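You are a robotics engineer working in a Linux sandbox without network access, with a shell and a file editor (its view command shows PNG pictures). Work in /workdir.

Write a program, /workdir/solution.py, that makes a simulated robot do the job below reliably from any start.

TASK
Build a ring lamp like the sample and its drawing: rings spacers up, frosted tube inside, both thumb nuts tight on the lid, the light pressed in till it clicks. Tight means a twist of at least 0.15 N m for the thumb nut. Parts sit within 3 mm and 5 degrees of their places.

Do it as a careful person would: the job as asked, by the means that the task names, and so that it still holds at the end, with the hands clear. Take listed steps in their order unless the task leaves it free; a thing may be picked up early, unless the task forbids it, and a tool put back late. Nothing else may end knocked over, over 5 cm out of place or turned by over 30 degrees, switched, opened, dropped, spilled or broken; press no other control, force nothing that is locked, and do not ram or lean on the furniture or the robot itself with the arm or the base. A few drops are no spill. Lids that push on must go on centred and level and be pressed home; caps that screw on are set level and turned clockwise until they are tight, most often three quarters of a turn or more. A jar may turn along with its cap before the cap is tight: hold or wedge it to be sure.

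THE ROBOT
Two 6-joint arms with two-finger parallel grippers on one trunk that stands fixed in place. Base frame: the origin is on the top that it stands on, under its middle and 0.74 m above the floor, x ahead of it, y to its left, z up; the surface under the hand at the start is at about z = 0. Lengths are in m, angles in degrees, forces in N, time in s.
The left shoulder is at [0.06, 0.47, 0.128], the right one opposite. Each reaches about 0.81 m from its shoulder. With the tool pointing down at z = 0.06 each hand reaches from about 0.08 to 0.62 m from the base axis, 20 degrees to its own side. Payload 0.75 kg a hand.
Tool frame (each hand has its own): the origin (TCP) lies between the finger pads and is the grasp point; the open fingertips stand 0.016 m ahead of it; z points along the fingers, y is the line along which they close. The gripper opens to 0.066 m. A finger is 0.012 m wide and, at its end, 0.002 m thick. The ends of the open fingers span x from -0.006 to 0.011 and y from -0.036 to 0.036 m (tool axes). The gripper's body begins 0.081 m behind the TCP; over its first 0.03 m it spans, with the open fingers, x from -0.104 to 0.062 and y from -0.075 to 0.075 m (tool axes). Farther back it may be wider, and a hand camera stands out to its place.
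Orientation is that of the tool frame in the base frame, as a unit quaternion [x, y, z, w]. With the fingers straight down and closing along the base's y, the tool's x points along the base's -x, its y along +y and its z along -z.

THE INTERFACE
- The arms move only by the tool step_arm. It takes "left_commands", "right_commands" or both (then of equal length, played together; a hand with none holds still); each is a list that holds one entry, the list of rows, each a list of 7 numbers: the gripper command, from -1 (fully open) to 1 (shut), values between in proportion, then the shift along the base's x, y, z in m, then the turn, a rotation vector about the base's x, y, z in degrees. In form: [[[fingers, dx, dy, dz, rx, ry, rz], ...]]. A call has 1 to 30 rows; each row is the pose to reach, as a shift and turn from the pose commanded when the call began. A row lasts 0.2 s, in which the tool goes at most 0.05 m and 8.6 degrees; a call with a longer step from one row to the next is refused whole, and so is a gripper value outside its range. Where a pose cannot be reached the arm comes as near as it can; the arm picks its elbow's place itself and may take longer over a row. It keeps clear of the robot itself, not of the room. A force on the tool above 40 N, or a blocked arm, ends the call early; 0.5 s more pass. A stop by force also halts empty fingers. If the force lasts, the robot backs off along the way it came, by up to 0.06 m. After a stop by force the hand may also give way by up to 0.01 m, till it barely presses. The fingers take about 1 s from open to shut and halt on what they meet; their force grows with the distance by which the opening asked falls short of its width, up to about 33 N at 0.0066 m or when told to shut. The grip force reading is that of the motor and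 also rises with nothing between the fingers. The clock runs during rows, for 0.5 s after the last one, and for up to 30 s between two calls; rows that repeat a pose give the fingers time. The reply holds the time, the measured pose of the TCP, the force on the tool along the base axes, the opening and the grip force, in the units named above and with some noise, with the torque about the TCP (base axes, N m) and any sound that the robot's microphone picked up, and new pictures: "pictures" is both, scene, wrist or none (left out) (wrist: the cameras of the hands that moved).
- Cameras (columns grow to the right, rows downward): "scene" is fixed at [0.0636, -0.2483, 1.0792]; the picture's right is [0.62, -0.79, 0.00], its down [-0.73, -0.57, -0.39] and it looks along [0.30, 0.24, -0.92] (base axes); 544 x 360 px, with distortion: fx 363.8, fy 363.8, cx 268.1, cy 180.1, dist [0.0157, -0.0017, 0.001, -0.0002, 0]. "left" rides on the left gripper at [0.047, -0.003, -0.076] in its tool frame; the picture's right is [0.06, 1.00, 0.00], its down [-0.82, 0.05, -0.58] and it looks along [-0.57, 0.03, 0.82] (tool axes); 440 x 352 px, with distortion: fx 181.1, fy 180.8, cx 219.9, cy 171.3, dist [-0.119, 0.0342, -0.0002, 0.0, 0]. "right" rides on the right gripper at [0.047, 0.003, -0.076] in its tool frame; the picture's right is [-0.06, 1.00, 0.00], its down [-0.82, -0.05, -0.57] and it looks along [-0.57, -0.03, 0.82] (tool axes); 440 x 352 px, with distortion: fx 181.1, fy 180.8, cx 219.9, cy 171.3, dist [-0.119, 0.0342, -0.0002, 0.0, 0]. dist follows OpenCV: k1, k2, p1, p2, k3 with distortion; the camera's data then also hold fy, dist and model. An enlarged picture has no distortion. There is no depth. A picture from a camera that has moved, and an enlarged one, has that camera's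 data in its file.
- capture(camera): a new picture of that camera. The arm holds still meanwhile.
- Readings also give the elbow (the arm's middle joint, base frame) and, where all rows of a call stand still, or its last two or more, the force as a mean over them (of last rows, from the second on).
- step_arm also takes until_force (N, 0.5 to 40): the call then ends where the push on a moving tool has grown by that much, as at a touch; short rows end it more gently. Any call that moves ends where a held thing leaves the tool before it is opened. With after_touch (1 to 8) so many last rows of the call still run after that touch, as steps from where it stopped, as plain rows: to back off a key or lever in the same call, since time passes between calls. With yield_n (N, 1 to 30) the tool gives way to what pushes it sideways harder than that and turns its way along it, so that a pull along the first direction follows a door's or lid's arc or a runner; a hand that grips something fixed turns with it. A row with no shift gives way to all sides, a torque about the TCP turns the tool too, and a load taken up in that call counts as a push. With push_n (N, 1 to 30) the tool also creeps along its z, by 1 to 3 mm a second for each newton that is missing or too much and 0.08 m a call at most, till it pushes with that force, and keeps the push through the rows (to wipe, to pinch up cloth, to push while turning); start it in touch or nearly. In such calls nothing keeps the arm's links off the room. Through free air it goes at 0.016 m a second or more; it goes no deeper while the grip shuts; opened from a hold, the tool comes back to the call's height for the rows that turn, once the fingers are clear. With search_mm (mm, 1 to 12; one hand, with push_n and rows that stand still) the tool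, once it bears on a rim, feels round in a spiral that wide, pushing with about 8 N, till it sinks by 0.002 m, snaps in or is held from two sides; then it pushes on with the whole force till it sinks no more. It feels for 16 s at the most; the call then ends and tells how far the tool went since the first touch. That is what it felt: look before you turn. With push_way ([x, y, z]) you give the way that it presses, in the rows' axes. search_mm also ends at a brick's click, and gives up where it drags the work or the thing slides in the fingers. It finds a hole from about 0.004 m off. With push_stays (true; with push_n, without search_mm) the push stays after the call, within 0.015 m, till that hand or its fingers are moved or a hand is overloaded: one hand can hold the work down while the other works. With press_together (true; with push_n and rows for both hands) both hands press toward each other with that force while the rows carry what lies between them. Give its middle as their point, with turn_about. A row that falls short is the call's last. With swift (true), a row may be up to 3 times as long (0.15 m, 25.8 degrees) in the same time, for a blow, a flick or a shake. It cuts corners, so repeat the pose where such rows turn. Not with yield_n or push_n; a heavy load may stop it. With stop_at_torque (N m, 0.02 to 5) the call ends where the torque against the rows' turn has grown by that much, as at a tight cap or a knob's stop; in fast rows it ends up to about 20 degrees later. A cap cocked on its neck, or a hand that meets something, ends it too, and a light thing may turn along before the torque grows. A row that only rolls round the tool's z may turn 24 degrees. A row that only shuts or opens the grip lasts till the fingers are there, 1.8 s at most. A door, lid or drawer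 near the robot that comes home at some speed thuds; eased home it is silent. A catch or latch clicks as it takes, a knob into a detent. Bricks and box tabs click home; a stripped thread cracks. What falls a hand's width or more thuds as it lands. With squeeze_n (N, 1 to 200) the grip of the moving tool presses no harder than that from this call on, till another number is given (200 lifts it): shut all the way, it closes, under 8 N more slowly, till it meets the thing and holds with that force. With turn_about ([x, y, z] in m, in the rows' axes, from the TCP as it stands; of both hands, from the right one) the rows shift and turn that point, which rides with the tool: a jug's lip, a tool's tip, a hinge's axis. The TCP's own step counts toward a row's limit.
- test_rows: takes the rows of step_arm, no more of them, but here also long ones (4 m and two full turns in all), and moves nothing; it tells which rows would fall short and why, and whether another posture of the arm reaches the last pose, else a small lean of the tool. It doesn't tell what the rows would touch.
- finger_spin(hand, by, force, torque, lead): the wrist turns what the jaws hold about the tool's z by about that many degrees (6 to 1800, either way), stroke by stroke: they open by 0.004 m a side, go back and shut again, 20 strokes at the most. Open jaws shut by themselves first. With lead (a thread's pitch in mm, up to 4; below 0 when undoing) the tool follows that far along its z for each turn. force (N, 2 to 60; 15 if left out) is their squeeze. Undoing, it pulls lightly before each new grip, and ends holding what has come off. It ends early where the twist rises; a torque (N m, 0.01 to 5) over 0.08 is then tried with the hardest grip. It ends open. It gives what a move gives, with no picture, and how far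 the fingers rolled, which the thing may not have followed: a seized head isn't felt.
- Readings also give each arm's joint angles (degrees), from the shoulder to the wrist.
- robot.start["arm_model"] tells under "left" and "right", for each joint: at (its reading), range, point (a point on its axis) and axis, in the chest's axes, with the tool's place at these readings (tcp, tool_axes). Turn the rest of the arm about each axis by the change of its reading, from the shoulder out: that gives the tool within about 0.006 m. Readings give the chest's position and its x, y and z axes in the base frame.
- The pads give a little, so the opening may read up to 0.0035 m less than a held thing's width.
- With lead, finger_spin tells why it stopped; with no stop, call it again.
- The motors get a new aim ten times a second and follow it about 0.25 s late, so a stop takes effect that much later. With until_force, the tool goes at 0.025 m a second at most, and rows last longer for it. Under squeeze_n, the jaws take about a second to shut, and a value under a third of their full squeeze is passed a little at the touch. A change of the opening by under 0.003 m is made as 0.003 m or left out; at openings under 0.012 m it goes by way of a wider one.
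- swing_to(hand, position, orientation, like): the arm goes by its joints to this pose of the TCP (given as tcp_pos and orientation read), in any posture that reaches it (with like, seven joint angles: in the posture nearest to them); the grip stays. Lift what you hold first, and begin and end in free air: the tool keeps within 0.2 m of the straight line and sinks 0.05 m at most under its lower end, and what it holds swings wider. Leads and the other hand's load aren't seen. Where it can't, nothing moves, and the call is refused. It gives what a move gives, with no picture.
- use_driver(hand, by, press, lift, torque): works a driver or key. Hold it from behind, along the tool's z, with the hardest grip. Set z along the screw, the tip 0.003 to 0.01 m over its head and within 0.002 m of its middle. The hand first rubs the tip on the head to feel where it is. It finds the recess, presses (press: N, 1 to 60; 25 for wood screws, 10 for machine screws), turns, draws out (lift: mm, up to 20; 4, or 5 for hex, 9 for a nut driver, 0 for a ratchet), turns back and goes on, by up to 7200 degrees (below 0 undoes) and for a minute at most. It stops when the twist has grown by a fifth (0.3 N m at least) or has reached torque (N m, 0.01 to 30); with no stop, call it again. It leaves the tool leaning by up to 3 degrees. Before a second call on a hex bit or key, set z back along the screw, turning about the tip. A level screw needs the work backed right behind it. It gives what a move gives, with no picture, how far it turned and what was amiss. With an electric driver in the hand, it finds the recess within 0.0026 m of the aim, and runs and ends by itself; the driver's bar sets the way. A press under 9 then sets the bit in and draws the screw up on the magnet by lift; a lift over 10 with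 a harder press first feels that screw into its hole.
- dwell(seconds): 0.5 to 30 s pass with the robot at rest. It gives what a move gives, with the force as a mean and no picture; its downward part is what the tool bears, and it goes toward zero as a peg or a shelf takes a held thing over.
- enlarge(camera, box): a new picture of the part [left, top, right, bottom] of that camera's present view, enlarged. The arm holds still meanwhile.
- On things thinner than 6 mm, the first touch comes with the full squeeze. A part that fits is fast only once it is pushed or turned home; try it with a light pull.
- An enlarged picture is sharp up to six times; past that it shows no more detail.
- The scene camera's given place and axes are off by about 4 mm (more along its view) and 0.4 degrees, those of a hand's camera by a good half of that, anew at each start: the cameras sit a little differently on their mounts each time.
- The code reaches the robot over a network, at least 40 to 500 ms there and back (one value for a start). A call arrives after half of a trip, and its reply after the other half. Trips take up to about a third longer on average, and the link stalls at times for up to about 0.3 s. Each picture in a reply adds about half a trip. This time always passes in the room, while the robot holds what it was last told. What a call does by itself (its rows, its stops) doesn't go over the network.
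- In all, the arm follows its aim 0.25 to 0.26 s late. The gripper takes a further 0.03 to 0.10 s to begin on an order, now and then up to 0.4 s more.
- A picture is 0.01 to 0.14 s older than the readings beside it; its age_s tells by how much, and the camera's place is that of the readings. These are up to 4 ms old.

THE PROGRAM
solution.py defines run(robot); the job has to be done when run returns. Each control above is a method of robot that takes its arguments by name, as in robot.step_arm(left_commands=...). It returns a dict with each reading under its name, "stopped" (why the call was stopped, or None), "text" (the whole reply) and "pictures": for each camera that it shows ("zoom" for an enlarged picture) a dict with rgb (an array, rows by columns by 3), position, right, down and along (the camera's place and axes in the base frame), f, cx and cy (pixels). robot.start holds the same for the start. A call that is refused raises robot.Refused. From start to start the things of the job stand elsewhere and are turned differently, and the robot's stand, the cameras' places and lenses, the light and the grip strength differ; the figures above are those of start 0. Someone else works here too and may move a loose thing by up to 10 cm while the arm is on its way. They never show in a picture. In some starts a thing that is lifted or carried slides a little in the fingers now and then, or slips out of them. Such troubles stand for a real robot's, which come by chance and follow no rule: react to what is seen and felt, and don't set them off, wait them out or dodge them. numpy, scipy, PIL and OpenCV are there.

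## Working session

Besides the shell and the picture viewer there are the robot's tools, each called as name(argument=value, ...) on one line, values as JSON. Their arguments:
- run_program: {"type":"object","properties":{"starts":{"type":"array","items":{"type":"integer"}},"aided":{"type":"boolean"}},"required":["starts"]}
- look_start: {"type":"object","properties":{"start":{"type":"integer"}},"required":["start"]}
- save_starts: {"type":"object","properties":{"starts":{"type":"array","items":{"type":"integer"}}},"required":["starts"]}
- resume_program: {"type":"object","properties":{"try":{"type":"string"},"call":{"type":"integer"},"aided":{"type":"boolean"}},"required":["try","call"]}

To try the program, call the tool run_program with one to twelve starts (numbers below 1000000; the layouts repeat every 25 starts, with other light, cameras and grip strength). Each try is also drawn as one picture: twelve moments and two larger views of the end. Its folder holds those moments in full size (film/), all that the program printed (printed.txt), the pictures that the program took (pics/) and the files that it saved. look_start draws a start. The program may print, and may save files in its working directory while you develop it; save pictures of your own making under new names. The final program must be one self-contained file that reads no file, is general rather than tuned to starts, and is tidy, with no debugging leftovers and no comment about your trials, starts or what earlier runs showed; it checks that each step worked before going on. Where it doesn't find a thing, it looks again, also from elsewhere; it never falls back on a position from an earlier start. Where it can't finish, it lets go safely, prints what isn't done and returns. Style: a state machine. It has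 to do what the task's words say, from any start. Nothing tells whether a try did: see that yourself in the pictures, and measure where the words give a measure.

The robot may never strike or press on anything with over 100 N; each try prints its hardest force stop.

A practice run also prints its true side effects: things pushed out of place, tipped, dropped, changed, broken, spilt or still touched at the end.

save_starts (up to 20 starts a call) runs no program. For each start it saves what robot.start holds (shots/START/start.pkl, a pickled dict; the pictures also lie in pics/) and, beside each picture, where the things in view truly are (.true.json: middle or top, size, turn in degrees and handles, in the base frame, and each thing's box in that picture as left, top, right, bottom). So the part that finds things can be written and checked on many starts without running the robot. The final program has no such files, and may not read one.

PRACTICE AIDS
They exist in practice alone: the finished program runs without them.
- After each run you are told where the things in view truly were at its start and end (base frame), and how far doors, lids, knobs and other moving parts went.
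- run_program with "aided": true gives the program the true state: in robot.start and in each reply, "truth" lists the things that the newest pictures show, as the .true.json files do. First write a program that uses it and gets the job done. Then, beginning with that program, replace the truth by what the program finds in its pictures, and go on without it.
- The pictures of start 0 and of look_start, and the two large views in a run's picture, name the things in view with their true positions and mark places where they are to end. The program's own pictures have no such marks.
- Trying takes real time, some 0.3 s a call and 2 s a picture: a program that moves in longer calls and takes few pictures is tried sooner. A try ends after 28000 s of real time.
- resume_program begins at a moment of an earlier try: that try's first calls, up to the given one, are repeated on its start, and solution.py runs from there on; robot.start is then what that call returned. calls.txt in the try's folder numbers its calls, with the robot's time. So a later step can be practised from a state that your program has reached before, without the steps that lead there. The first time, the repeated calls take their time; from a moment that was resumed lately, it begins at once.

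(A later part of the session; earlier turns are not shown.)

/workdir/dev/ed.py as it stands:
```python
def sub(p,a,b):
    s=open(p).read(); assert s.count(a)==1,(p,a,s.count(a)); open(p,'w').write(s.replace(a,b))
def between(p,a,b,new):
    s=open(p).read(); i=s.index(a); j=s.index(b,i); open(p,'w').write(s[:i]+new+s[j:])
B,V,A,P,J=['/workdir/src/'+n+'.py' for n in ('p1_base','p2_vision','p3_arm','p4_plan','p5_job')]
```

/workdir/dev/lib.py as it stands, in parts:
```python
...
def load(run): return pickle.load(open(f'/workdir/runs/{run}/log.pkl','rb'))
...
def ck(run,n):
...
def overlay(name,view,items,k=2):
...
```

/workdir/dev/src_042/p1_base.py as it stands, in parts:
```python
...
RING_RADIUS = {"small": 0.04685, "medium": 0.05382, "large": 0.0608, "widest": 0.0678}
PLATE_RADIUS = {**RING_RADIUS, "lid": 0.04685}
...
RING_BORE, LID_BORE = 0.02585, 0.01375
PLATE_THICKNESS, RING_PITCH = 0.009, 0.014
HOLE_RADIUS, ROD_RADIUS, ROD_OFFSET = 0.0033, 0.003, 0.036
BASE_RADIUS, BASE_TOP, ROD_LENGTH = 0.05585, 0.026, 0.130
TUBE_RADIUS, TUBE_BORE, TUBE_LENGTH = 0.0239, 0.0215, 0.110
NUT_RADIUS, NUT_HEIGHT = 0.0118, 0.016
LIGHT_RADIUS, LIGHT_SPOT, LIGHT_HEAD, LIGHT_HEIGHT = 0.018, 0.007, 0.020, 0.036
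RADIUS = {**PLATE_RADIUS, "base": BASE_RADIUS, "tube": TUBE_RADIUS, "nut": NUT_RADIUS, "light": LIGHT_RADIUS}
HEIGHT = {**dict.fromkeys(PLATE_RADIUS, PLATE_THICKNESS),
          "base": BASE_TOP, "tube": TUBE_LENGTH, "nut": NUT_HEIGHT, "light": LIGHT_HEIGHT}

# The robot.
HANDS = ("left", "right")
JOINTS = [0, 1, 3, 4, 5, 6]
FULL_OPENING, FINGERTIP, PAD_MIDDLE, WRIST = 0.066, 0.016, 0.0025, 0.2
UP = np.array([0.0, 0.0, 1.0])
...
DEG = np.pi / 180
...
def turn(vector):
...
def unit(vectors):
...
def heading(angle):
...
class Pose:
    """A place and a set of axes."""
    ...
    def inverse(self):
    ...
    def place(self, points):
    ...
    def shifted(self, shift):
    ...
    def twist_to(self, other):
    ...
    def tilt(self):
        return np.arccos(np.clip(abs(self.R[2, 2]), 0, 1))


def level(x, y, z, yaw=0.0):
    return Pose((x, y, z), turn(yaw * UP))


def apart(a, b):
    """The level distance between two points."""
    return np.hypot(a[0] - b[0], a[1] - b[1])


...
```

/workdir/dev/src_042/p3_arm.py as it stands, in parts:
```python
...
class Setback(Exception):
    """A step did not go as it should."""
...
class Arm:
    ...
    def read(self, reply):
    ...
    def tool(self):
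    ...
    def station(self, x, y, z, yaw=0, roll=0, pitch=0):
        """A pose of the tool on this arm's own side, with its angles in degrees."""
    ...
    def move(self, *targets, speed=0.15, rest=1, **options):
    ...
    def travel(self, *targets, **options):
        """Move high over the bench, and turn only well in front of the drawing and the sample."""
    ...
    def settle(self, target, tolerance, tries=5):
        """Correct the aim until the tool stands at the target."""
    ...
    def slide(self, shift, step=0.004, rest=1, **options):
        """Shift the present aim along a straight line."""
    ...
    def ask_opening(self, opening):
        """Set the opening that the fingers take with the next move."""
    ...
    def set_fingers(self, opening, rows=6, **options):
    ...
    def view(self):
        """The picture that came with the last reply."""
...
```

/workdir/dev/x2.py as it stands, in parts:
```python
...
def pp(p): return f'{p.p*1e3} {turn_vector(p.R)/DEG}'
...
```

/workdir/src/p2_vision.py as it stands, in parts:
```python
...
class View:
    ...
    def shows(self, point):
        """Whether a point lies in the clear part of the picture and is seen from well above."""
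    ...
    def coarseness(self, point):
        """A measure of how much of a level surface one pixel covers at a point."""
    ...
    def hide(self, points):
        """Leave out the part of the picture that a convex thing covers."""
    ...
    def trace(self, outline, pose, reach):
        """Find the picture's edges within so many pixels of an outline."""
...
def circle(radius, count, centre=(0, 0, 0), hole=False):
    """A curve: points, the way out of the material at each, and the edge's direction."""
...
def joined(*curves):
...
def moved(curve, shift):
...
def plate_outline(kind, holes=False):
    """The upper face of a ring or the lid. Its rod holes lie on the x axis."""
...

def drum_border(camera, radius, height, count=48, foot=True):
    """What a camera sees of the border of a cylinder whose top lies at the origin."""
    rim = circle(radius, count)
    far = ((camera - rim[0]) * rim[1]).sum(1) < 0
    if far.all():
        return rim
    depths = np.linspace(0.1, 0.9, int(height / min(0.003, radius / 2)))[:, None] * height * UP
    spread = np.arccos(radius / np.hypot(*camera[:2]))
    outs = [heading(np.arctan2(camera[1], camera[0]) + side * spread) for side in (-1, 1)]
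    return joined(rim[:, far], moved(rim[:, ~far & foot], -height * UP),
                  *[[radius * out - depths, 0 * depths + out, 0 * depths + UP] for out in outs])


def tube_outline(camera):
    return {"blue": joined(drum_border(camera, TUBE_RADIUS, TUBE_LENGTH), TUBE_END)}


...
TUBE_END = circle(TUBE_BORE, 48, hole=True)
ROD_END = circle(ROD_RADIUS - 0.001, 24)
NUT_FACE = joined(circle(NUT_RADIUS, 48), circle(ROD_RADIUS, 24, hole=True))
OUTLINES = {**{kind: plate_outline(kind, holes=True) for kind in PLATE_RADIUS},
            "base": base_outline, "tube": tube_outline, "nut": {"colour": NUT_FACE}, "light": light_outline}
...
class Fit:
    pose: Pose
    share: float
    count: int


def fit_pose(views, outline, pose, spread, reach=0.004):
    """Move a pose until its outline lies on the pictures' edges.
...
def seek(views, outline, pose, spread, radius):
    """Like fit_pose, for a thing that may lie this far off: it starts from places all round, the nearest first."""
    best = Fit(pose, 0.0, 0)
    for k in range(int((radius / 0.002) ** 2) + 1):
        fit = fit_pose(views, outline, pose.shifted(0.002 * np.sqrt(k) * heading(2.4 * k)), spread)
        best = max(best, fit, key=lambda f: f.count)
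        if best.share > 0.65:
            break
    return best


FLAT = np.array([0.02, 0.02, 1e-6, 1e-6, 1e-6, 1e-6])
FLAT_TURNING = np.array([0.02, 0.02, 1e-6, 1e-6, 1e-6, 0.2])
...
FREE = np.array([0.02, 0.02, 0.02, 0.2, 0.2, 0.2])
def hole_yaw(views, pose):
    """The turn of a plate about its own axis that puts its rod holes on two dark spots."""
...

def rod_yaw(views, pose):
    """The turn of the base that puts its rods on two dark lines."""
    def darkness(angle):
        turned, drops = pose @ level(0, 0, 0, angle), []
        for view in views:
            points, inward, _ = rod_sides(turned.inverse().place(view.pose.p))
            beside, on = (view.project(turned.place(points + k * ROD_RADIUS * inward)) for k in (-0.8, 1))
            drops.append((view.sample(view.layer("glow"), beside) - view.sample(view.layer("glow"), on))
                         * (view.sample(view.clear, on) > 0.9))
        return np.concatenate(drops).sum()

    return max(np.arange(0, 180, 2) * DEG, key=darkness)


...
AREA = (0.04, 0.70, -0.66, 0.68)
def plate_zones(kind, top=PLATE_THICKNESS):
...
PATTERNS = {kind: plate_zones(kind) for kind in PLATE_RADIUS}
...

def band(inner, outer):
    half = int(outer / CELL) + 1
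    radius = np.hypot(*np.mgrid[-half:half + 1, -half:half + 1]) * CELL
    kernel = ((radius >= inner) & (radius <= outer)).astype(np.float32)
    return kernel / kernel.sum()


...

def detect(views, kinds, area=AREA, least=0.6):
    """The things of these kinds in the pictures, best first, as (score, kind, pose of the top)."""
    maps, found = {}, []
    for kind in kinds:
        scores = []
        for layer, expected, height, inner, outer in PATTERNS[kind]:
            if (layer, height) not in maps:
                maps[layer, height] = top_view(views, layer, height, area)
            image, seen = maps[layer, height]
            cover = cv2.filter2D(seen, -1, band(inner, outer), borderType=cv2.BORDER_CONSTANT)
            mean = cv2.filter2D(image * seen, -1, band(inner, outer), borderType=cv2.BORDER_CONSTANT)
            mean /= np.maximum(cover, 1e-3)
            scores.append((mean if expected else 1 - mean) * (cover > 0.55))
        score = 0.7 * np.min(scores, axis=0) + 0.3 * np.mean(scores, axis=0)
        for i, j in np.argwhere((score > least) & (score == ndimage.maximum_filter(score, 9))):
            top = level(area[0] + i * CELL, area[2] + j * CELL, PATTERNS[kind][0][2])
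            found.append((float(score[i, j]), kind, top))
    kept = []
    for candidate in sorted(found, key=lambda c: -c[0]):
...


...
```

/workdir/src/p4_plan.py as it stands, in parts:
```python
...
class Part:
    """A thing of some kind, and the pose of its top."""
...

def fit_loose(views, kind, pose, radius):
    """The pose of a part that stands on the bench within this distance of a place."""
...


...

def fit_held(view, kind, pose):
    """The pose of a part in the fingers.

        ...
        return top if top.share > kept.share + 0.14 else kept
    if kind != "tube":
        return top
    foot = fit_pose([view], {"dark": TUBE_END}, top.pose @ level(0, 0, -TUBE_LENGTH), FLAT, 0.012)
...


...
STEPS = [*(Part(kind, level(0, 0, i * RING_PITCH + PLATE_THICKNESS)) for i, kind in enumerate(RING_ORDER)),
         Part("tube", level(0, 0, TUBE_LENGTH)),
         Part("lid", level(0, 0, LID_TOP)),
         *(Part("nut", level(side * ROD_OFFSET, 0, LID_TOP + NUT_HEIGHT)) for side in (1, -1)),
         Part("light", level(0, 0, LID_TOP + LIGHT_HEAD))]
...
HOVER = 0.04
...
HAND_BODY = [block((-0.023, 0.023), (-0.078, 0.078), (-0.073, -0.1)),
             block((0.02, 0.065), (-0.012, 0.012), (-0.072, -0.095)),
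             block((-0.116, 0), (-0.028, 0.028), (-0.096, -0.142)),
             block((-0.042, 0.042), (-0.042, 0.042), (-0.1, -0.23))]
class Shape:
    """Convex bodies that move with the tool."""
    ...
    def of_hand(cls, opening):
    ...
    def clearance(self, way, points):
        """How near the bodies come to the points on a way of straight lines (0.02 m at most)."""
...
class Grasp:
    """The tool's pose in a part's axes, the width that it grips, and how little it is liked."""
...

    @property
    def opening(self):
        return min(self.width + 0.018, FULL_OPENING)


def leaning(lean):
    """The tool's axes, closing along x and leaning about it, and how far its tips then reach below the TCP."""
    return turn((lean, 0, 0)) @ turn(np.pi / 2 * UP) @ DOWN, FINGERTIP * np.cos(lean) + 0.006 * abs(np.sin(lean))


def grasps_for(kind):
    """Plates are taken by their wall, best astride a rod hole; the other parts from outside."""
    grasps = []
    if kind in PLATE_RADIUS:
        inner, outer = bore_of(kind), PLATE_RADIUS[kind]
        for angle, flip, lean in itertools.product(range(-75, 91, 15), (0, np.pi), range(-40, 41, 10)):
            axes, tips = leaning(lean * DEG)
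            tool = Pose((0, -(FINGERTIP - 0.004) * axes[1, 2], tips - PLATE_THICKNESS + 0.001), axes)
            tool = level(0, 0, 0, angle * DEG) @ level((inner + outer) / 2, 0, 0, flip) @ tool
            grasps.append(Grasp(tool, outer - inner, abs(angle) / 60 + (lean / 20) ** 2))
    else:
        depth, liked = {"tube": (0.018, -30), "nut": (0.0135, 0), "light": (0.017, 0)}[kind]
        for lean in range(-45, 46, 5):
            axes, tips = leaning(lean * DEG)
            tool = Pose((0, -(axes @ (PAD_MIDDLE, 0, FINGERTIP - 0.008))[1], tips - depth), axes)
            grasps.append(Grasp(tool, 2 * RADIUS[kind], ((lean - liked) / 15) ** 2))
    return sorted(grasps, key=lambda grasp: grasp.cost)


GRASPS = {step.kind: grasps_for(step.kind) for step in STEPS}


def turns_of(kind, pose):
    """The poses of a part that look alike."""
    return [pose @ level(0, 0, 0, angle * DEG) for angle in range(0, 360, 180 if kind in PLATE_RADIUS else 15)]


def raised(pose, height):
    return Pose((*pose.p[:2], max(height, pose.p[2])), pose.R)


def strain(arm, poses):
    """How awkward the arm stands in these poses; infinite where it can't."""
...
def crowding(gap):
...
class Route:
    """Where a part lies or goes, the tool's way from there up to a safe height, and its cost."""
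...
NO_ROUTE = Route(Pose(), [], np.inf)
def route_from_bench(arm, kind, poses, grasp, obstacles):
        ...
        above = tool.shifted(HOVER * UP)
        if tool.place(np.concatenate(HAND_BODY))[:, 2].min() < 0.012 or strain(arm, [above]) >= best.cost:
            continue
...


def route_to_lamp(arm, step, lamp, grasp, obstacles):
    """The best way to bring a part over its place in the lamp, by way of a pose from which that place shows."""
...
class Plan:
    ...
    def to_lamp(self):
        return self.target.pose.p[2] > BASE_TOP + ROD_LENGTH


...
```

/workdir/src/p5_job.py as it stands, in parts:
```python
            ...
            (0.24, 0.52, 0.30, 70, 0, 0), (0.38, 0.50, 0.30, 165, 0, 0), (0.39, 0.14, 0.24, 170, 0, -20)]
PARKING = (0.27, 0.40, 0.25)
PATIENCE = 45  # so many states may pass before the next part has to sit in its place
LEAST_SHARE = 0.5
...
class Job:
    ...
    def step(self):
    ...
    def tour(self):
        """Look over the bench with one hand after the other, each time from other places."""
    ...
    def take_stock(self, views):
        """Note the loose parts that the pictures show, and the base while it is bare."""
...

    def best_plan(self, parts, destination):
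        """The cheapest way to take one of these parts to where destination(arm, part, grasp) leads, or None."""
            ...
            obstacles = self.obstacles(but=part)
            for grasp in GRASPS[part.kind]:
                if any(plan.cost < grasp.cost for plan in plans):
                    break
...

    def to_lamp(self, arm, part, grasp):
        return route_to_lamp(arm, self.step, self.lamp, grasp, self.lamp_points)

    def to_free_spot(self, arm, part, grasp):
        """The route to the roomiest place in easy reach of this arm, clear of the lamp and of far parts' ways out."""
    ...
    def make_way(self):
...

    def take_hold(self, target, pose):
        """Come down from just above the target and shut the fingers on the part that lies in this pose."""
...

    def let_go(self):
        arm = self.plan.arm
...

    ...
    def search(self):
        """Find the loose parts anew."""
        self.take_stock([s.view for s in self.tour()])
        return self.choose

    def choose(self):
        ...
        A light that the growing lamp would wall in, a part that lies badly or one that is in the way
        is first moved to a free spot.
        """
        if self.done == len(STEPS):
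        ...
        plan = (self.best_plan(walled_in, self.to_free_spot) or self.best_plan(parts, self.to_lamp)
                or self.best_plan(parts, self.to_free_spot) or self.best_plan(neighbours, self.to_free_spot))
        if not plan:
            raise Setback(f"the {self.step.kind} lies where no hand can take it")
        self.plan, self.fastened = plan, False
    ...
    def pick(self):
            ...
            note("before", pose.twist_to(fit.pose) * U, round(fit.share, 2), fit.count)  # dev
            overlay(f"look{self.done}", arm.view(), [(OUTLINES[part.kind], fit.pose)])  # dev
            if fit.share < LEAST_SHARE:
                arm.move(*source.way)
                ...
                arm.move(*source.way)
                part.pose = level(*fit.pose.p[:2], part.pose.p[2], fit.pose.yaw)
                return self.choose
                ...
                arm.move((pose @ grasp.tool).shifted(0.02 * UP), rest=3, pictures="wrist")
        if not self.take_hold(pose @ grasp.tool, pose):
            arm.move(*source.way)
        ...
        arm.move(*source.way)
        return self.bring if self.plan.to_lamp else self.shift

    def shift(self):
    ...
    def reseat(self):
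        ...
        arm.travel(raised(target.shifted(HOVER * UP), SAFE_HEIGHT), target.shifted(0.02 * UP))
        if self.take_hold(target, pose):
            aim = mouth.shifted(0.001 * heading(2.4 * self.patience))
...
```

```bash
cd /workdir; python - <<'EOF'
exec(open('/workdir/dev/ed.py').read())
# ---- base
sub(B,'NUT_RADIUS, NUT_HEIGHT = 0.0118, 0.016','NUT_RADIUS, NUT_COLLAR, NUT_BODY, NUT_HEIGHT = 0.0118, 0.007, 0.012, 0.016')
sub(B,'HOLE_RADIUS, ROD_RADIUS','SPACER_WIDTH, SPACER_OFFSET = 0.008, 0.0265\nHOLE_RADIUS, ROD_RADIUS')
sub(B,'''
# The robot.''','''# The small round parts as sets of cylinders: the radius, and how far below the top each begins and ends.
DRUMS = {"tube": [(TUBE_RADIUS, 0, TUBE_LENGTH)],
         "nut": [(NUT_RADIUS, 0, NUT_BODY), (NUT_COLLAR, NUT_BODY, NUT_HEIGHT), (ROD_RADIUS, 0, NUT_HEIGHT)],
         "light": [(LIGHT_RADIUS, 0, LIGHT_HEAD), (LID_BORE, LIGHT_HEAD, LIGHT_HEIGHT), (LIGHT_SPOT, 0, 0.001)]}

# The robot.''')
sub(B,'''        return np.arccos(np.clip(abs(self.R[2, 2]), 0, 1))
''','''        return np.arccos(np.clip(abs(self.R[2, 2]), 0, 1))

    @property
    def upright(self):
        return self.R[2, 2] > 0.8
''')
sub(B,'''def apart(a, b):''','''def underside(kind):
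    """The pose of a part's lower end in the axes of its top, and the other way round. The light's is its head's."""
    return Pose(-(LIGHT_HEAD if kind == "light" else HEIGHT[kind]) * UP, turn((np.pi, 0, 0)))


def apart(a, b):''')
# ---- vision
between(V,'def drum_border(','def tube_outline(','''def drum_sides(camera, radius, height):
    """The two lines at which a camera sees the side of a cylinder end. Its top lies at the origin."""
    if np.hypot(*camera[:2]) <= radius:
        return np.zeros((3, 0, 3))
    depths = np.linspace(0.1, 0.9, int(height / min(0.003, radius / 2)))[:, None] * height * UP
    spread = np.arccos(radius / np.hypot(*camera[:2]))
    outs = [heading(np.arctan2(camera[1], camera[0]) + side * spread) for side in (-1, 1)]
    return joined(*[[radius * out - depths, 0 * depths + out, 0 * depths + UP] for out in outs])


def drum_border(camera, radius, height, count=48, foot=True):
    """What a camera above it sees of the border of a cylinder whose top lies at the origin."""
    rim = circle(radius, count)
    far = ((camera - rim[0]) * rim[1]).sum(1) < 0
    return joined(rim[:, far], moved(rim[:, ~far & foot], -height * UP), drum_sides(camera, radius, height))


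def body_outline(kind):
    """All edges of a small round part that show, from whichever side it is seen."""
    rims = [circle(radius, 32, -depth * UP) for radius, *ends in DRUMS[kind] for depth in ends]

    def outline(camera):
        curve = joined(*rims, *[moved(drum_sides(camera, radius, bottom - top), -top * UP)
                                for radius, top, bottom in DRUMS[kind]])
        x, y, z = (curve[0] + unit(camera - curve[0]) * np.linspace(0, 0.03, 25)[:, None, None]).T
        hidden = [(np.hypot(x, y) < radius - 0.0002) & (-z > top + 0.0002) & (-z < bottom - 0.0002)
                  for radius, top, bottom in DRUMS[kind]]
        return {"colour": curve[:, ~np.any(hidden, axis=(0, 2))]}

    return outline


''')
sub(V,'ROD_END = ','''SPACERS = joined(*[moved(side, (x, y, RING_PITCH - PLATE_THICKNESS) + along * side[2])
                   for side in [circle(SPACER_WIDTH / 2, 4)] for along in (-0.002, 0, 0.002)
                   for x, y in itertools.product((-SPACER_OFFSET, SPACER_OFFSET), repeat=2)])
ROD_END = ''')
sub(V,'pose.shifted(0.002 * np.sqrt(k) * heading(2.4 * k)), spread)','pose @ Pose(0.002 * np.sqrt(k) * heading(2.4 * k)), spread)')
sub(V,'''def rod_yaw(views, pose):''','''def shows_spacers(view, pose):
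    edges = view.trace({"colour": SPACERS}, pose, 1.0)
    return len(edges.points) >= 0.17 * edges.seen.sum()


def rod_yaw(views, pose):''')
sub(V,'''

def band(inner, outer):''','''
# What is left of that where a part has fallen and may lie any way.
FALLEN_PATTERNS = {**{kind: plate_zones(kind, RING_PITCH) for kind in PLATE_RADIUS},
                   "nut": [("brass", True, 0.011, 0, 0.006), ("brass", False, 0.011, 0.018, 0.024)],
                   "light": [("grey", True, 0.018, 0, 0.013), ("grey", False, 0.018, 0.028, 0.034)],
                   "tube": [("grey", True, TUBE_RADIUS, 0, 0.02), ("grey", False, TUBE_RADIUS, 0.058, 0.064)]}


def band(inner, outer):''')
sub(V,'def detect(views, kinds, area=AREA, least=0.6):','def detect(views, kinds, area=AREA, least=0.6, patterns=PATTERNS):')
sub(V,'inner, outer in PATTERNS[kind]:','inner, outer in patterns[kind]:')
sub(V,'PATTERNS[kind][0][2])','patterns[kind][0][2])')
# ---- plan
between(P,'def fit_loose(','def fit_held(','''    @property
    def middle(self):
        return self.pose.place(-HEIGHT[self.kind] / 2 * UP)

    def overlaps(self, other):
        return apart(self.middle, other.middle) < 0.8 * (RADIUS[self.kind] + RADIUS[other.kind])


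def fit_loose(views, kind, pose, radius):
    """The pose of a part that lies on the bench within this distance of a place. A close view tells a ring's sides."""
    if kind == "base":
        pose = seek(views, {"glow": circle(BASE_RADIUS, 72)}, pose, FLAT, radius).pose
        return fit_pose(views, base_outline, pose @ level(0, 0, 0, rod_yaw(views, pose)), FLAT_TURNING)
    spread = np.array([0.02, 0.02, 0.002, 0.01, 0.01, 1e-6]) if len(views) == 1 else FLAT
    if kind in DRUMS and not pose.upright:
        return fit_pose(views, body_outline(kind), pose, FLAT_TURNING, radius)
    if kind in DRUMS:
        return seek(views, OUTLINES[kind], pose, spread, radius)
    pose = seek(views, plate_outline(kind), pose if pose.upright else pose @ underside(kind), spread, radius).pose
    fit = fit_pose(views, OUTLINES[kind], pose @ level(0, 0, 0, hole_yaw(views, pose)), np.r_[spread[:5], 0.1])
    if kind in RING_RADIUS and len(views) == 1 and not shows_spacers(views[0], fit.pose):
        fit.pose = fit.pose @ underside(kind)
    return fit


def fit_fallen(views, kind, pose):
    """The pose of a part that has fallen near a place: a plate may lean on something, the others may lie any way."""
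    if kind in PLATE_RADIUS:
        tips = [(0, 0, 0), *(12 * DEG * heading(angle * DEG) for angle in range(0, 360, 60))]
        fits = [fit_pose(views, plate_outline(kind), Pose(pose.p, turn(tip)), FREE, 0.008) for tip in tips]
    else:
        ends = [Pose((*pose.p[:2], HEIGHT[kind] / 2), turn((angle, 0, 0))) for angle in (0, np.pi)]
        sides = [level(*pose.p[:2], RADIUS[kind], angle * DEG) @ Pose(R=turn((np.pi / 2, 0, 0)))
                 for angle in range(0, 360, 15)]
        fits = [fit_pose(views, body_outline(kind), middle @ Pose(HEIGHT[kind] / 2 * UP), FLAT_TURNING,
                         RADIUS[kind] / 3) for middle in ends + sides]
    return max(fits, key=lambda fit: fit.count * fit.share)


def best_views(views, point):
    return sorted((view for view in views if view.shows(point)), key=lambda view: view.coarseness(point))[:5]


def recognise(views, kinds):
    """The parts of these kinds that stand on the bench, best first."""
    found = []
    for score, kind, pose in detect(views, kinds, least=0.42):
        near = best_views(views, pose.p)
        if near and (score > 0.68 or kind in ("tube", "light")) and not any(map(Part(kind, pose).overlaps, found)):
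            fit = fit_loose(near, kind, pose, 0.018 if kind == "light" else 0.004)
            if fit.share > 0.35: note("seen", kind, round(score, 2), pp(fit.pose), round(fit.share, 2), fit.count)  # dev
            if fit.share > (0.6 if kind == "light" else 0.55) and fit.count > 30:
                found.append(Part(kind, fit.pose))
    return found


def recognise_fallen(views, kind):
    """The parts of a kind that lie otherwise than they should."""
    found = []
    for score, _, pose in detect(views, [kind], least=0.55, patterns=FALLEN_PATTERNS)[:8]:
        near = best_views(views, pose.p)
        if near and not any(map(Part(kind, pose).overlaps, found)):
            fit = fit_fallen(near, kind, pose)
            note("fallen", kind, round(score, 2), pp(fit.pose), round(fit.share, 2), fit.count)  # dev
            if fit.share > 0.55 and fit.count > 60:
                found.append(Part(kind, fit.pose))
    return [part for part in found if not part.pose.upright or part.pose.p[2] > HEIGHT[kind] + 0.003]


''')
sub(P,'    pose: Pose\n\n\n    @property\n    def middle','    pose: Pose\n\n    @property\n    def middle')
sub(P,'''    if kind != "tube":
        return top''','''    if kind != "tube" or not pose.upright:
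        return top''')
sub(P,'''        return min(self.width + 0.018, FULL_OPENING)
''','''        return min(self.width + 0.018, FULL_OPENING)

    @property
    def from_below(self):
        return self.tool.upright
''')
sub(P,'''GRASPS = {step.kind: grasps_for(step.kind) for step in STEPS}
''','''GRASPS = {step.kind: grasps_for(step.kind) for step in STEPS}
GRASPS_FROM_BELOW = {kind: [Grasp(underside(kind) @ grasp.tool, grasp.width, grasp.cost) for grasp in grasps]
                     for kind, grasps in GRASPS.items()}
''')
sub(P,'return self.tool.upright','return self.tool.R[2, 2] > 0')
sub(P,'''        if tool.place(np.concatenate(HAND_BODY))''','''        if tool.R[2, 2] > -0.55 or (kind in DRUMS and abs(tool.R[2, 1]) > 0.13):
            continue
        if tool.place(np.concatenate(HAND_BODY))''')
sub(P,'return self.target.pose.p[2] > BASE_TOP + ROD_LENGTH','return self.target.pose.p[2] > BASE_TOP + ROD_LENGTH and not self.grasp.from_below')
# ---- job
sub(J,'PARKING = (0.27, 0.40, 0.25)\n','PARKING, WAITING = (0.27, 0.40, 0.25), (0.25, 0.25, 0.3)\nMEETING = (0.25, 0.0, 0.3)  # where one hand passes a part to the other\n')
sub(J,'''        self.take_stock([s.view for s in self.tour()])
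        return self.choose''','''        views = [s.view for s in self.tour()]
        self.take_stock(views)
        for kind in {step.kind for step in STEPS[self.done:]}:
            for part in recognise_fallen(views, kind):
                self.loose = [other for other in self.loose if apart(other.middle, part.middle) > 0.02] + [part]
        return self.choose''')
sub(J,'"""Find the loose parts anew."""','"""Find the loose parts anew, also those that have fallen."""')
sub(J,'def best_plan(self, parts, destination):','def best_plan(self, parts, destination, grasps=GRASPS):')
sub(J,'for grasp in GRASPS[part.kind]:\n                if any','for grasp in grasps[part.kind]:\n                if any')
sub(J,'''        return route_to_lamp(arm, self.step, self.lamp, grasp, self.lamp_points)
''','''        return route_to_lamp(arm, self.step, self.lamp, grasp, self.lamp_points) if part.pose.upright else NO_ROUTE

    def to_other_hand(self, arm, part, grasp):
        """The route to where the part's top faces the other hand."""
        hand, obstacles, best = Shape.of_hand(grasp.opening), self.obstacles(but=part), NO_ROUTE
        for angle in range(0, 360, 45):
            pose = Pose(MEETING, turn((arm.side * np.pi / 2, 0, 0)) @ turn(angle * DEG * UP))
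            way = [pose @ grasp.tool]
            cost = strain(arm, way) + crowding(hand.clearance(way, obstacles))
            best = Route(pose, way, cost) if cost < best.cost else best
        return best
''')
between(J,'    def take_hold(','    def let_go(','''    def take_hold(self, plan, target, pose, back=UP):
        """Come in from just behind the target and shut the fingers on the part that lies in this pose."""
        arm, grasp = plan.arm, plan.grasp
        arm.settle(target.shifted(0.02 * back), 0.002, 3)
        arm.slide(((target.p - arm.tool.p) @ back + 0.003) * back)
        arm.settle(target, 0.0015, 3)
        arm.set_fingers(0, squeeze_n=25 if plan.part.kind == "tube" else 200)
        note("opening", arm.opening, round(grasp.width, 4), target.twist_to(arm.tool) * U)  # dev
        if abs(arm.opening - grasp.width) > 0.005:
            arm.set_fingers(grasp.opening)
            arm.slide(HOVER * back)
            return False
        self.plan, self.held = plan, arm.tool.inverse() @ pose
        self.held.p[1] = grasp.tool.inverse().p[1]
        return True

''')
sub(J,'self.take_hold(pose @ grasp.tool, pose)','self.take_hold(self.plan, pose @ grasp.tool, pose)')
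sub(J,'self.take_hold(target, pose)','self.take_hold(self.plan, target, pose)')
sub(J,'''        is first moved to a free spot.
''','''        is first moved to a free spot. One whose top can't be reached goes there by way of the other hand.
''')
sub(J,'''or self.best_plan(parts, self.to_free_spot) or self.best_plan(neighbours, self.to_free_spot))''','''or self.best_plan(parts, self.to_free_spot)
                or self.best_plan(parts, self.to_other_hand, GRASPS_FROM_BELOW)
                or self.best_plan(neighbours, self.to_free_spot))''')
sub(J,'part.pose = level(*fit.pose.p[:2], part.pose.p[2], fit.pose.yaw)','part.pose = fit.pose')
sub(J,'''[(OUTLINES[part.kind], fit.pose)])  # dev
            if fit.share''','''[(OUTLINES[part.kind] if fit.pose.upright or part.kind not in DRUMS else body_outline(part.kind), fit.pose)])  # dev
            if fit.share''')
sub(J,'''        return self.bring if self.plan.to_lamp else self.shift
''','''        return self.hand_over if grasp.from_below else self.bring if self.plan.to_lamp else self.shift

    def hand_over(self):
        """Pass a part that is held from below to the other hand, which takes it by its top, crosswise."""
        giver, part, opening = self.plan.arm, self.plan.part, self.plan.grasp.opening
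        taker = next(arm for arm in self.arms if arm is not giver)
        giver.travel(giver.station(*WAITING), *self.plan.target.way)
        options = [(grasp.cost + strain(taker, [pose @ grasp.tool]), pose, grasp)
                   for pose in turns_of(part.kind, giver.tool @ self.held) for grasp in GRASPS[part.kind]
                   if grasp.cost < 2 and abs((pose @ grasp.tool).R[:, 1] @ giver.tool.R[:, 1]) < 0.14]
        _, pose, grasp = min(options, key=lambda option: option[0])
        back, route = pose.R[:, 2], self.to_free_spot(taker, part, grasp)
        if not route.way:
            raise Setback(f"there is no room to set the {part.kind} down")
        taker.ask_opening(grasp.opening)
        taker.travel(taker.station(*WAITING), (pose @ grasp.tool).shifted(2 * HOVER * back))
        for gap in (HOVER, 0.02):
            taker.move((pose @ grasp.tool).shifted(gap * back), rest=3, pictures="wrist")
            fit = fit_held(taker.view(), part.kind, pose)
            note("offered", pose.twist_to(fit.pose) * U, round(fit.share, 2), fit.count, giver.q / DEG, taker.q / DEG)  # dev
            overlay(f"offered", taker.view(), [(OUTLINES[part.kind], fit.pose)])  # dev
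            pose = fit.pose if fit.share > 0.4 else pose
        if not self.take_hold(Plan(taker, part, grasp, route, route, 0), pose @ grasp.tool, pose, back):
            raise Setback(f"the other hand did not close on the {part.kind}")
        giver.set_fingers(opening)
        for arm in (giver, taker):
            arm.slide(2 * HOVER * back * (1 if arm is taker else -1))
            arm.travel(arm.station(*WAITING))
        self.make_way()
        return self.shift
''')
EOF
cat > dev/f1.py <<'EOF'
import sys; A=sys.argv[1:]; sys.argv=['x']; __name__='<run_path>'; exec(open('/workdir/dev/lib.py').read())
import os,re
def note(*a): print('   ',*a)
def tour_views(run,which=-1):
    L=load(run); txt=open(f'runs/{run}/notes.txt').read()
    m=list(re.finditer(r'\[(\d+)\] t=\d+ step (\d+) (?:search|survey)\n(?:    .*\n)*\[(\d+)\]',txt))[which]
    off=int(re.match(r'\[(\d+)\]',txt)[1])
    cks=sorted(int(f[3:7]) for f in os.listdir(f'runs/{run}') if f.startswith('ck_')); j=ck(run,max(c for c in cks if c<=int(m[3]))); views=[]; truth={}
    for n in range(int(m[1])+1-off,int(m[3])+1-off):
        r=L[n][2]
        for a in j.arms:
            if a.hand in r.get('pictures',{}): a.read(r); views.append(a.view())
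        for t in r.get('truth',[]): truth[t['name'],tuple(t['centre'])]=t
    return j,views,list(truth.values())
if A:
  for x in A:
    run,_,w=x.partition(':'); j,views,truth=tour_views(run,int(w or -1)); print('==',run,len(views),j.done)
    for t in truth:
        if t['centre'][2]<0.06 and abs(t['centre'][1])<0.7 and (t['tilt']>2 or 'ring' in t['name'] and t['centre'][2]>0.009 and apart(t['centre'],j.lamp.p)>0.01): print('  truth',t['name'],t['centre'],t['tilt'])
    for v in views if j.done else (): v.hide(j.lamp_points)
    t0=time.time()
    for kind in sorted({s.kind for s in STEPS[j.done:]}):
        for p in recognise_fallen(views,kind): print('  FOUND',kind,p.middle*1e3,p.pose.R[:,2])
    print(round(time.time()-t0))
EOF
python dev/f1.py 037_start8 037_start15 040_start17 034_start5 042_start24 2>&1 | cut -c1-150
```

```text
== 037_start8 30 8
  truth frosted tube [0.419, -0.441, 0.024] 90
    fallen lid 0.96 [234.44 474.93   8.47] [-0.14 -0.02  0.01] 0.83 479
    fallen lid 0.58 [ 672.97 -207.36   17.56] [-5.99  0.33 -0.02] 0.13 46
    fallen lid 0.58 [687.9  -99.35  10.13] [  9.75 -21.74   2.02] 0.15 55
    fallen lid 0.58 [207.76 676.45   4.18] [ 4.7  -6.74  0.07] 0.05 22
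    fallen lid 0.57 [ 610.91 -161.44   17.03] [-3.3   9.27 -0.19] 0.14 82
    fallen light 0.94 [ 321.83 -178.82   36.  ] [-0.   -0.    0.37] 0.83 345
    fallen light 0.85 [ 55.78 -23.28  18.  ] [87.78 23.37 23.37] 0.16 85
    fallen light 0.83 [ 548.66 -213.9    18.  ] [ 46.83 -96.26 -96.26] 0.37 189
    fallen light 0.82 [566.88 -91.38  18.  ] [89.71  8.52  8.52] 0.32 149
    fallen light 0.73 [ 664.81 -590.68   18.  ] [  26.65 -112.44 -112.44] 0.45 28
    fallen light 0.68 [ 575.19 -159.01   18.  ] [64.86 75.77 75.77] 0.34 187
    fallen light 0.67 [ 547.51 -599.56   18.  ] [75.47 58.62 58.62] 0.24 27
    fallen light 0.67 [386.29 635.37  18.  ] [69.89 68.33 68.33] 0.17 93
    fallen nut 0.99 [191.37  61.3   16.  ] [ 0.    0.   -0.31] 0.77 329
    fallen nut 0.91 [235.91 -45.08  11.8 ] [ 76.73 -56.13 -56.13] 0.45 316
    fallen nut 0.87 [558.24  30.72  11.8 ] [89.03 15.45 15.45] 0.39 240
    fallen nut 0.82 [595.05  34.03  11.8 ] [89.98 -2.14 -2.14] 0.42 205
    fallen nut 0.81 [556.64 350.69  11.8 ] [ 20.77 116.25 116.25] 0.36 246
    fallen nut 0.79 [  46.52 -601.14   11.8 ] [89.9   4.98  4.98] 0.47 127
    fallen nut 0.72 [673.76 -87.28  11.8 ] [ 24.92 113.59 113.59] 0.33 178
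    fallen nut 0.71 [614.6  347.54  11.8 ] [  0.71 126.96 126.96] 0.27 164
    fallen tube 0.87 [ 406.65 -466.74   23.9 ] [ 88.57 -18.79 -18.79] 0.53 282
    fallen tube 0.87 [ 430.94 -412.6    23.9 ] [ 24.2  114.07 114.07] 0.61 317
    fallen tube 0.86 [ 564.45 -153.76   23.9 ] [89.98  2.05  2.05] 0.26 109
    fallen tube 0.85 [ 43.61 648.4   23.9 ] [ 69.06 -69.63 -69.63] 0.3 64
    fallen tube 0.84 [ 552.41 -209.28  110.  ] [-0.    0.    0.09] 0.25 114
    fallen tube 0.8 [ 318.32 -184.46  110.  ] [-0.   -0.   -1.66] 0.13 65
    fallen tube 0.76 [311.89 646.27  23.9 ] [69.3  69.25 69.25] 0.21 101
    fallen tube 0.76 [48.75 55.47 23.9 ] [  0.14 127.22 127.22] 0.17 88
  FOUND tube [ 408.61 -462.86   23.9 ] [ 0.41  0.91 -0.  ]
31
== 037_start15 30 8
  truth frosted tube [0.386, -0.417, 0.024] 90
    fallen lid 0.98 [288.12 463.35   9.13] [0.1  0.1  0.01] 0.94 557
    fallen lid 0.56 [ 661.27 -103.19   21.63] [  7.62 -11.54   0.1 ] 0.12 54
    fallen lid 0.56 [213.3  671.96   8.95] [11.76 -0.15 -0.01] 0.07 24
    fallen light 0.94 [160.09 138.85  36.  ] [ 0.   -0.    0.49] 0.76 375
    fallen light 0.83 [ 553.77 -214.33   18.  ] [  10.65 -122.06 -122.06] 0.31 167
    fallen light 0.82 [557.79 -67.2   18.  ] [   1.53 -126.58 -126.58] 0.31 163
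    fallen light 0.8 [64.37 -2.03 18.  ] [81.25 45.91 45.91] 0.18 103
    fallen light 0.71 [ 558.96 -173.22    0.  ] [-180.      0.14   -0.  ] 0.33 166
    fallen light 0.67 [ 382.81 -470.22   18.  ] [81.32 45.73 45.73] 0.21 114
    fallen light 0.67 [ 583.92 -603.77   18.  ] [74.44 60.55 60.55] 0.23 26
    fallen light 0.67 [110.62 639.58  18.  ] [ 65.34 -75.09 -75.09] 0.24 76
    fallen nut 0.98 [238.32 -31.33  16.  ] [-0.   0.  -0.2] 0.88 325
    fallen nut 0.97 [232.4   42.57  16.  ] [0.   0.   0.55] 0.8 230
    fallen nut 0.84 [563.94  42.69  11.8 ] [  0.56 127.02 127.02] 0.33 213
    fallen nut 0.81 [563.16 344.16  11.8 ] [ 29.47 110.48 110.48] 0.46 314
    fallen nut 0.79 [  42.63 -604.09   11.8 ] [89.93 -4.27 -4.27] 0.5 135
    fallen nut 0.76 [  70.2  -603.77   11.8 ] [89.97  2.84  2.84] 0.53 144
    fallen nut 0.73 [ 181.29 -604.9    11.8 ] [89.97  2.81  2.81] 0.36 196
    fallen nut 0.71 [  95.78 -604.48   11.8 ] [89.99  1.6   1.6 ] 0.51 137
    fallen tube 0.88 [145.65 643.1   23.9 ] [69.27 69.3  69.3 ] 0.35 79
    fallen tube 0.88 [49.96 54.7  23.9 ] [   0.14 -127.22 -127.22] 0.21 109
    fallen tube 0.87 [ 396.41 -400.71   23.9 ] [ 28.05 111.47 111.47] 0.55 279
    fallen tube 0.87 [ 418.45 -359.75   23.9 ] [ 28.05 111.48 111.48] 0.63 354
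    fallen tube 0.81 [153.04 136.03 110.  ] [ 0.   -0.   -0.63] 0.14 71
    fallen tube 0.79 [ 551.82 -211.    110.  ] [ 0.   -0.   -0.25] 0.23 102
    fallen tube 0.77 [576.37 -95.79  23.9 ] [ 19.   117.33 117.33] 0.26 108
  FOUND tube [ 370.37 -449.15   23.9 ] [0.47 0.88 0.  ]
  FOUND tube [ 392.41 -408.2    23.9 ] [ 0.47  0.88 -0.  ]
29
== 040_start17 30 10
  truth thumb nut [0.438, 0.206, 0.011] 90
    fallen light 0.96 [ 160.09 -198.71   36.  ] [0.   0.   0.26] 0.67 356
    fallen light 0.89 [ 56.4  -13.51  18.  ] [83.24 40.48 40.48] 0.15 82
    fallen light 0.83 [ 557.86 -237.2    18.  ] [89.95  3.59  3.59] 0.32 146
    fallen light 0.8 [551.93 -59.82  18.  ] [   2.88 -125.95 -125.95] 0.28 143
    fallen light 0.73 [ 642.2  -587.62   18.  ] [  36.3  -105.37 -105.37] 0.31 20
    fallen light 0.71 [ 574.7  -153.07   18.  ] [75.05 59.41 59.41] 0.27 141
    fallen light 0.71 [ 542.28 -598.6    18.  ] [ 76.21 -57.18 -57.18] 0.21 25
    fallen light 0.7 [ 574.16 -169.35   18.  ] [59.01 83.29 83.29] 0.29 144
    fallen nut 0.9 [562.87 134.65  16.  ] [ 0.   -0.    0.05] 0.69 302
    fallen nut 0.87 [549.55  36.74  11.8 ] [ 86.66 -28.63 -28.63] 0.37 203
    fallen nut 0.86 [427.83 210.29  11.8 ] [ 61.7  -79.95 -79.95] 0.44 250
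    fallen nut 0.82 [549.66 336.68  11.8 ] [ 88.6 -18.6 -18.6] 0.42 241
    fallen nut 0.71 [ 622.12 -167.55   11.8 ] [89.69 -8.81 -8.81] 0.23 145
    fallen nut 0.71 [ 648.24 -179.06   11.8 ] [ 14.6 119.9 119.9] 0.2 134
    fallen nut 0.7 [ 617.23 -198.11   11.8 ] [ 24.08 114.15 114.15] 0.2 138
    fallen nut 0.69 [630.82 250.75  11.8 ] [86.51 29.23 29.23] 0.14 95
21
Traceback (most recent call last):
  File "/workdir/dev/f1.py", line 17, in <module>
    run,_,w=x.partition(':'); j,views,truth=tour_views(run,int(w or -1)); print('==',run,len(views),j.done)
                                            ~~~~~~~~~~^^^^^^^^^^^^^^^^^^
  File "/workdir/dev/f1.py", line 6, in tour_views
    m=list(re.finditer(r'\[(\d+)\] t=\d+ step (\d+) (?:search|survey)\n(?:    .*\n)*\[(\d+)\]',txt))[which]
      ~~~~~~~~~~~~~~~~~~~~~~~~~~~~~~~~~~~~~~~~~~~~~~~~~~~~~~~~~~~~~~~~~~~~~~~~~~~~~~~~~~~~~~~~~~~~~~^^^^^^^
IndexError: list index out of range
```

```bash
cd /workdir && ls && wc -l src/*.py && cat mk.sh mkfinal.sh && ls runs | tail -20
```

```text
__pycache__
dev
mk.sh
mkfinal.sh
out
pics
runs
shots
solution.py
src
start0
  219 src/p1_base.py
  527 src/p2_vision.py
  163 src/p3_arm.py
  393 src/p4_plan.py
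  597 src/p5_job.py
 1899 total
#!/bin/bash
# usage: mk.sh exp.py...  -> solution.py with dev wrapper
cd /workdir; cat src/p*.py dev/wrap.py "$@" > solution.py; python -m py_compile solution.py
#!/bin/bash
# the clean program -> solution.py
cd /workdir; { cat src/p*.py | grep -v '# dev$'; printf '\n\ndef run(robot):\n    Job(robot).run()\n'; } | python -c "
import sys,re
s=re.sub(r'\n{4,}','\n\n\n',sys.stdin.read()); open('solution.py','w').write(s)"; python -m py_compile solution.py && awk 'length>120{print FILENAME": "FNR": "length}' solution.py; python -m pyflakes solution.py 2>/dev/null; wc -l solution.py
037_start8
038_start10
038_start12
038_start14
038_start15
038_start16
038_start17
038_start23
038_start8
039_start17
040_start17
041_start17
042_start11
042_start18
042_start19
042_start20
042_start21
042_start22
042_start24
042_start9
```

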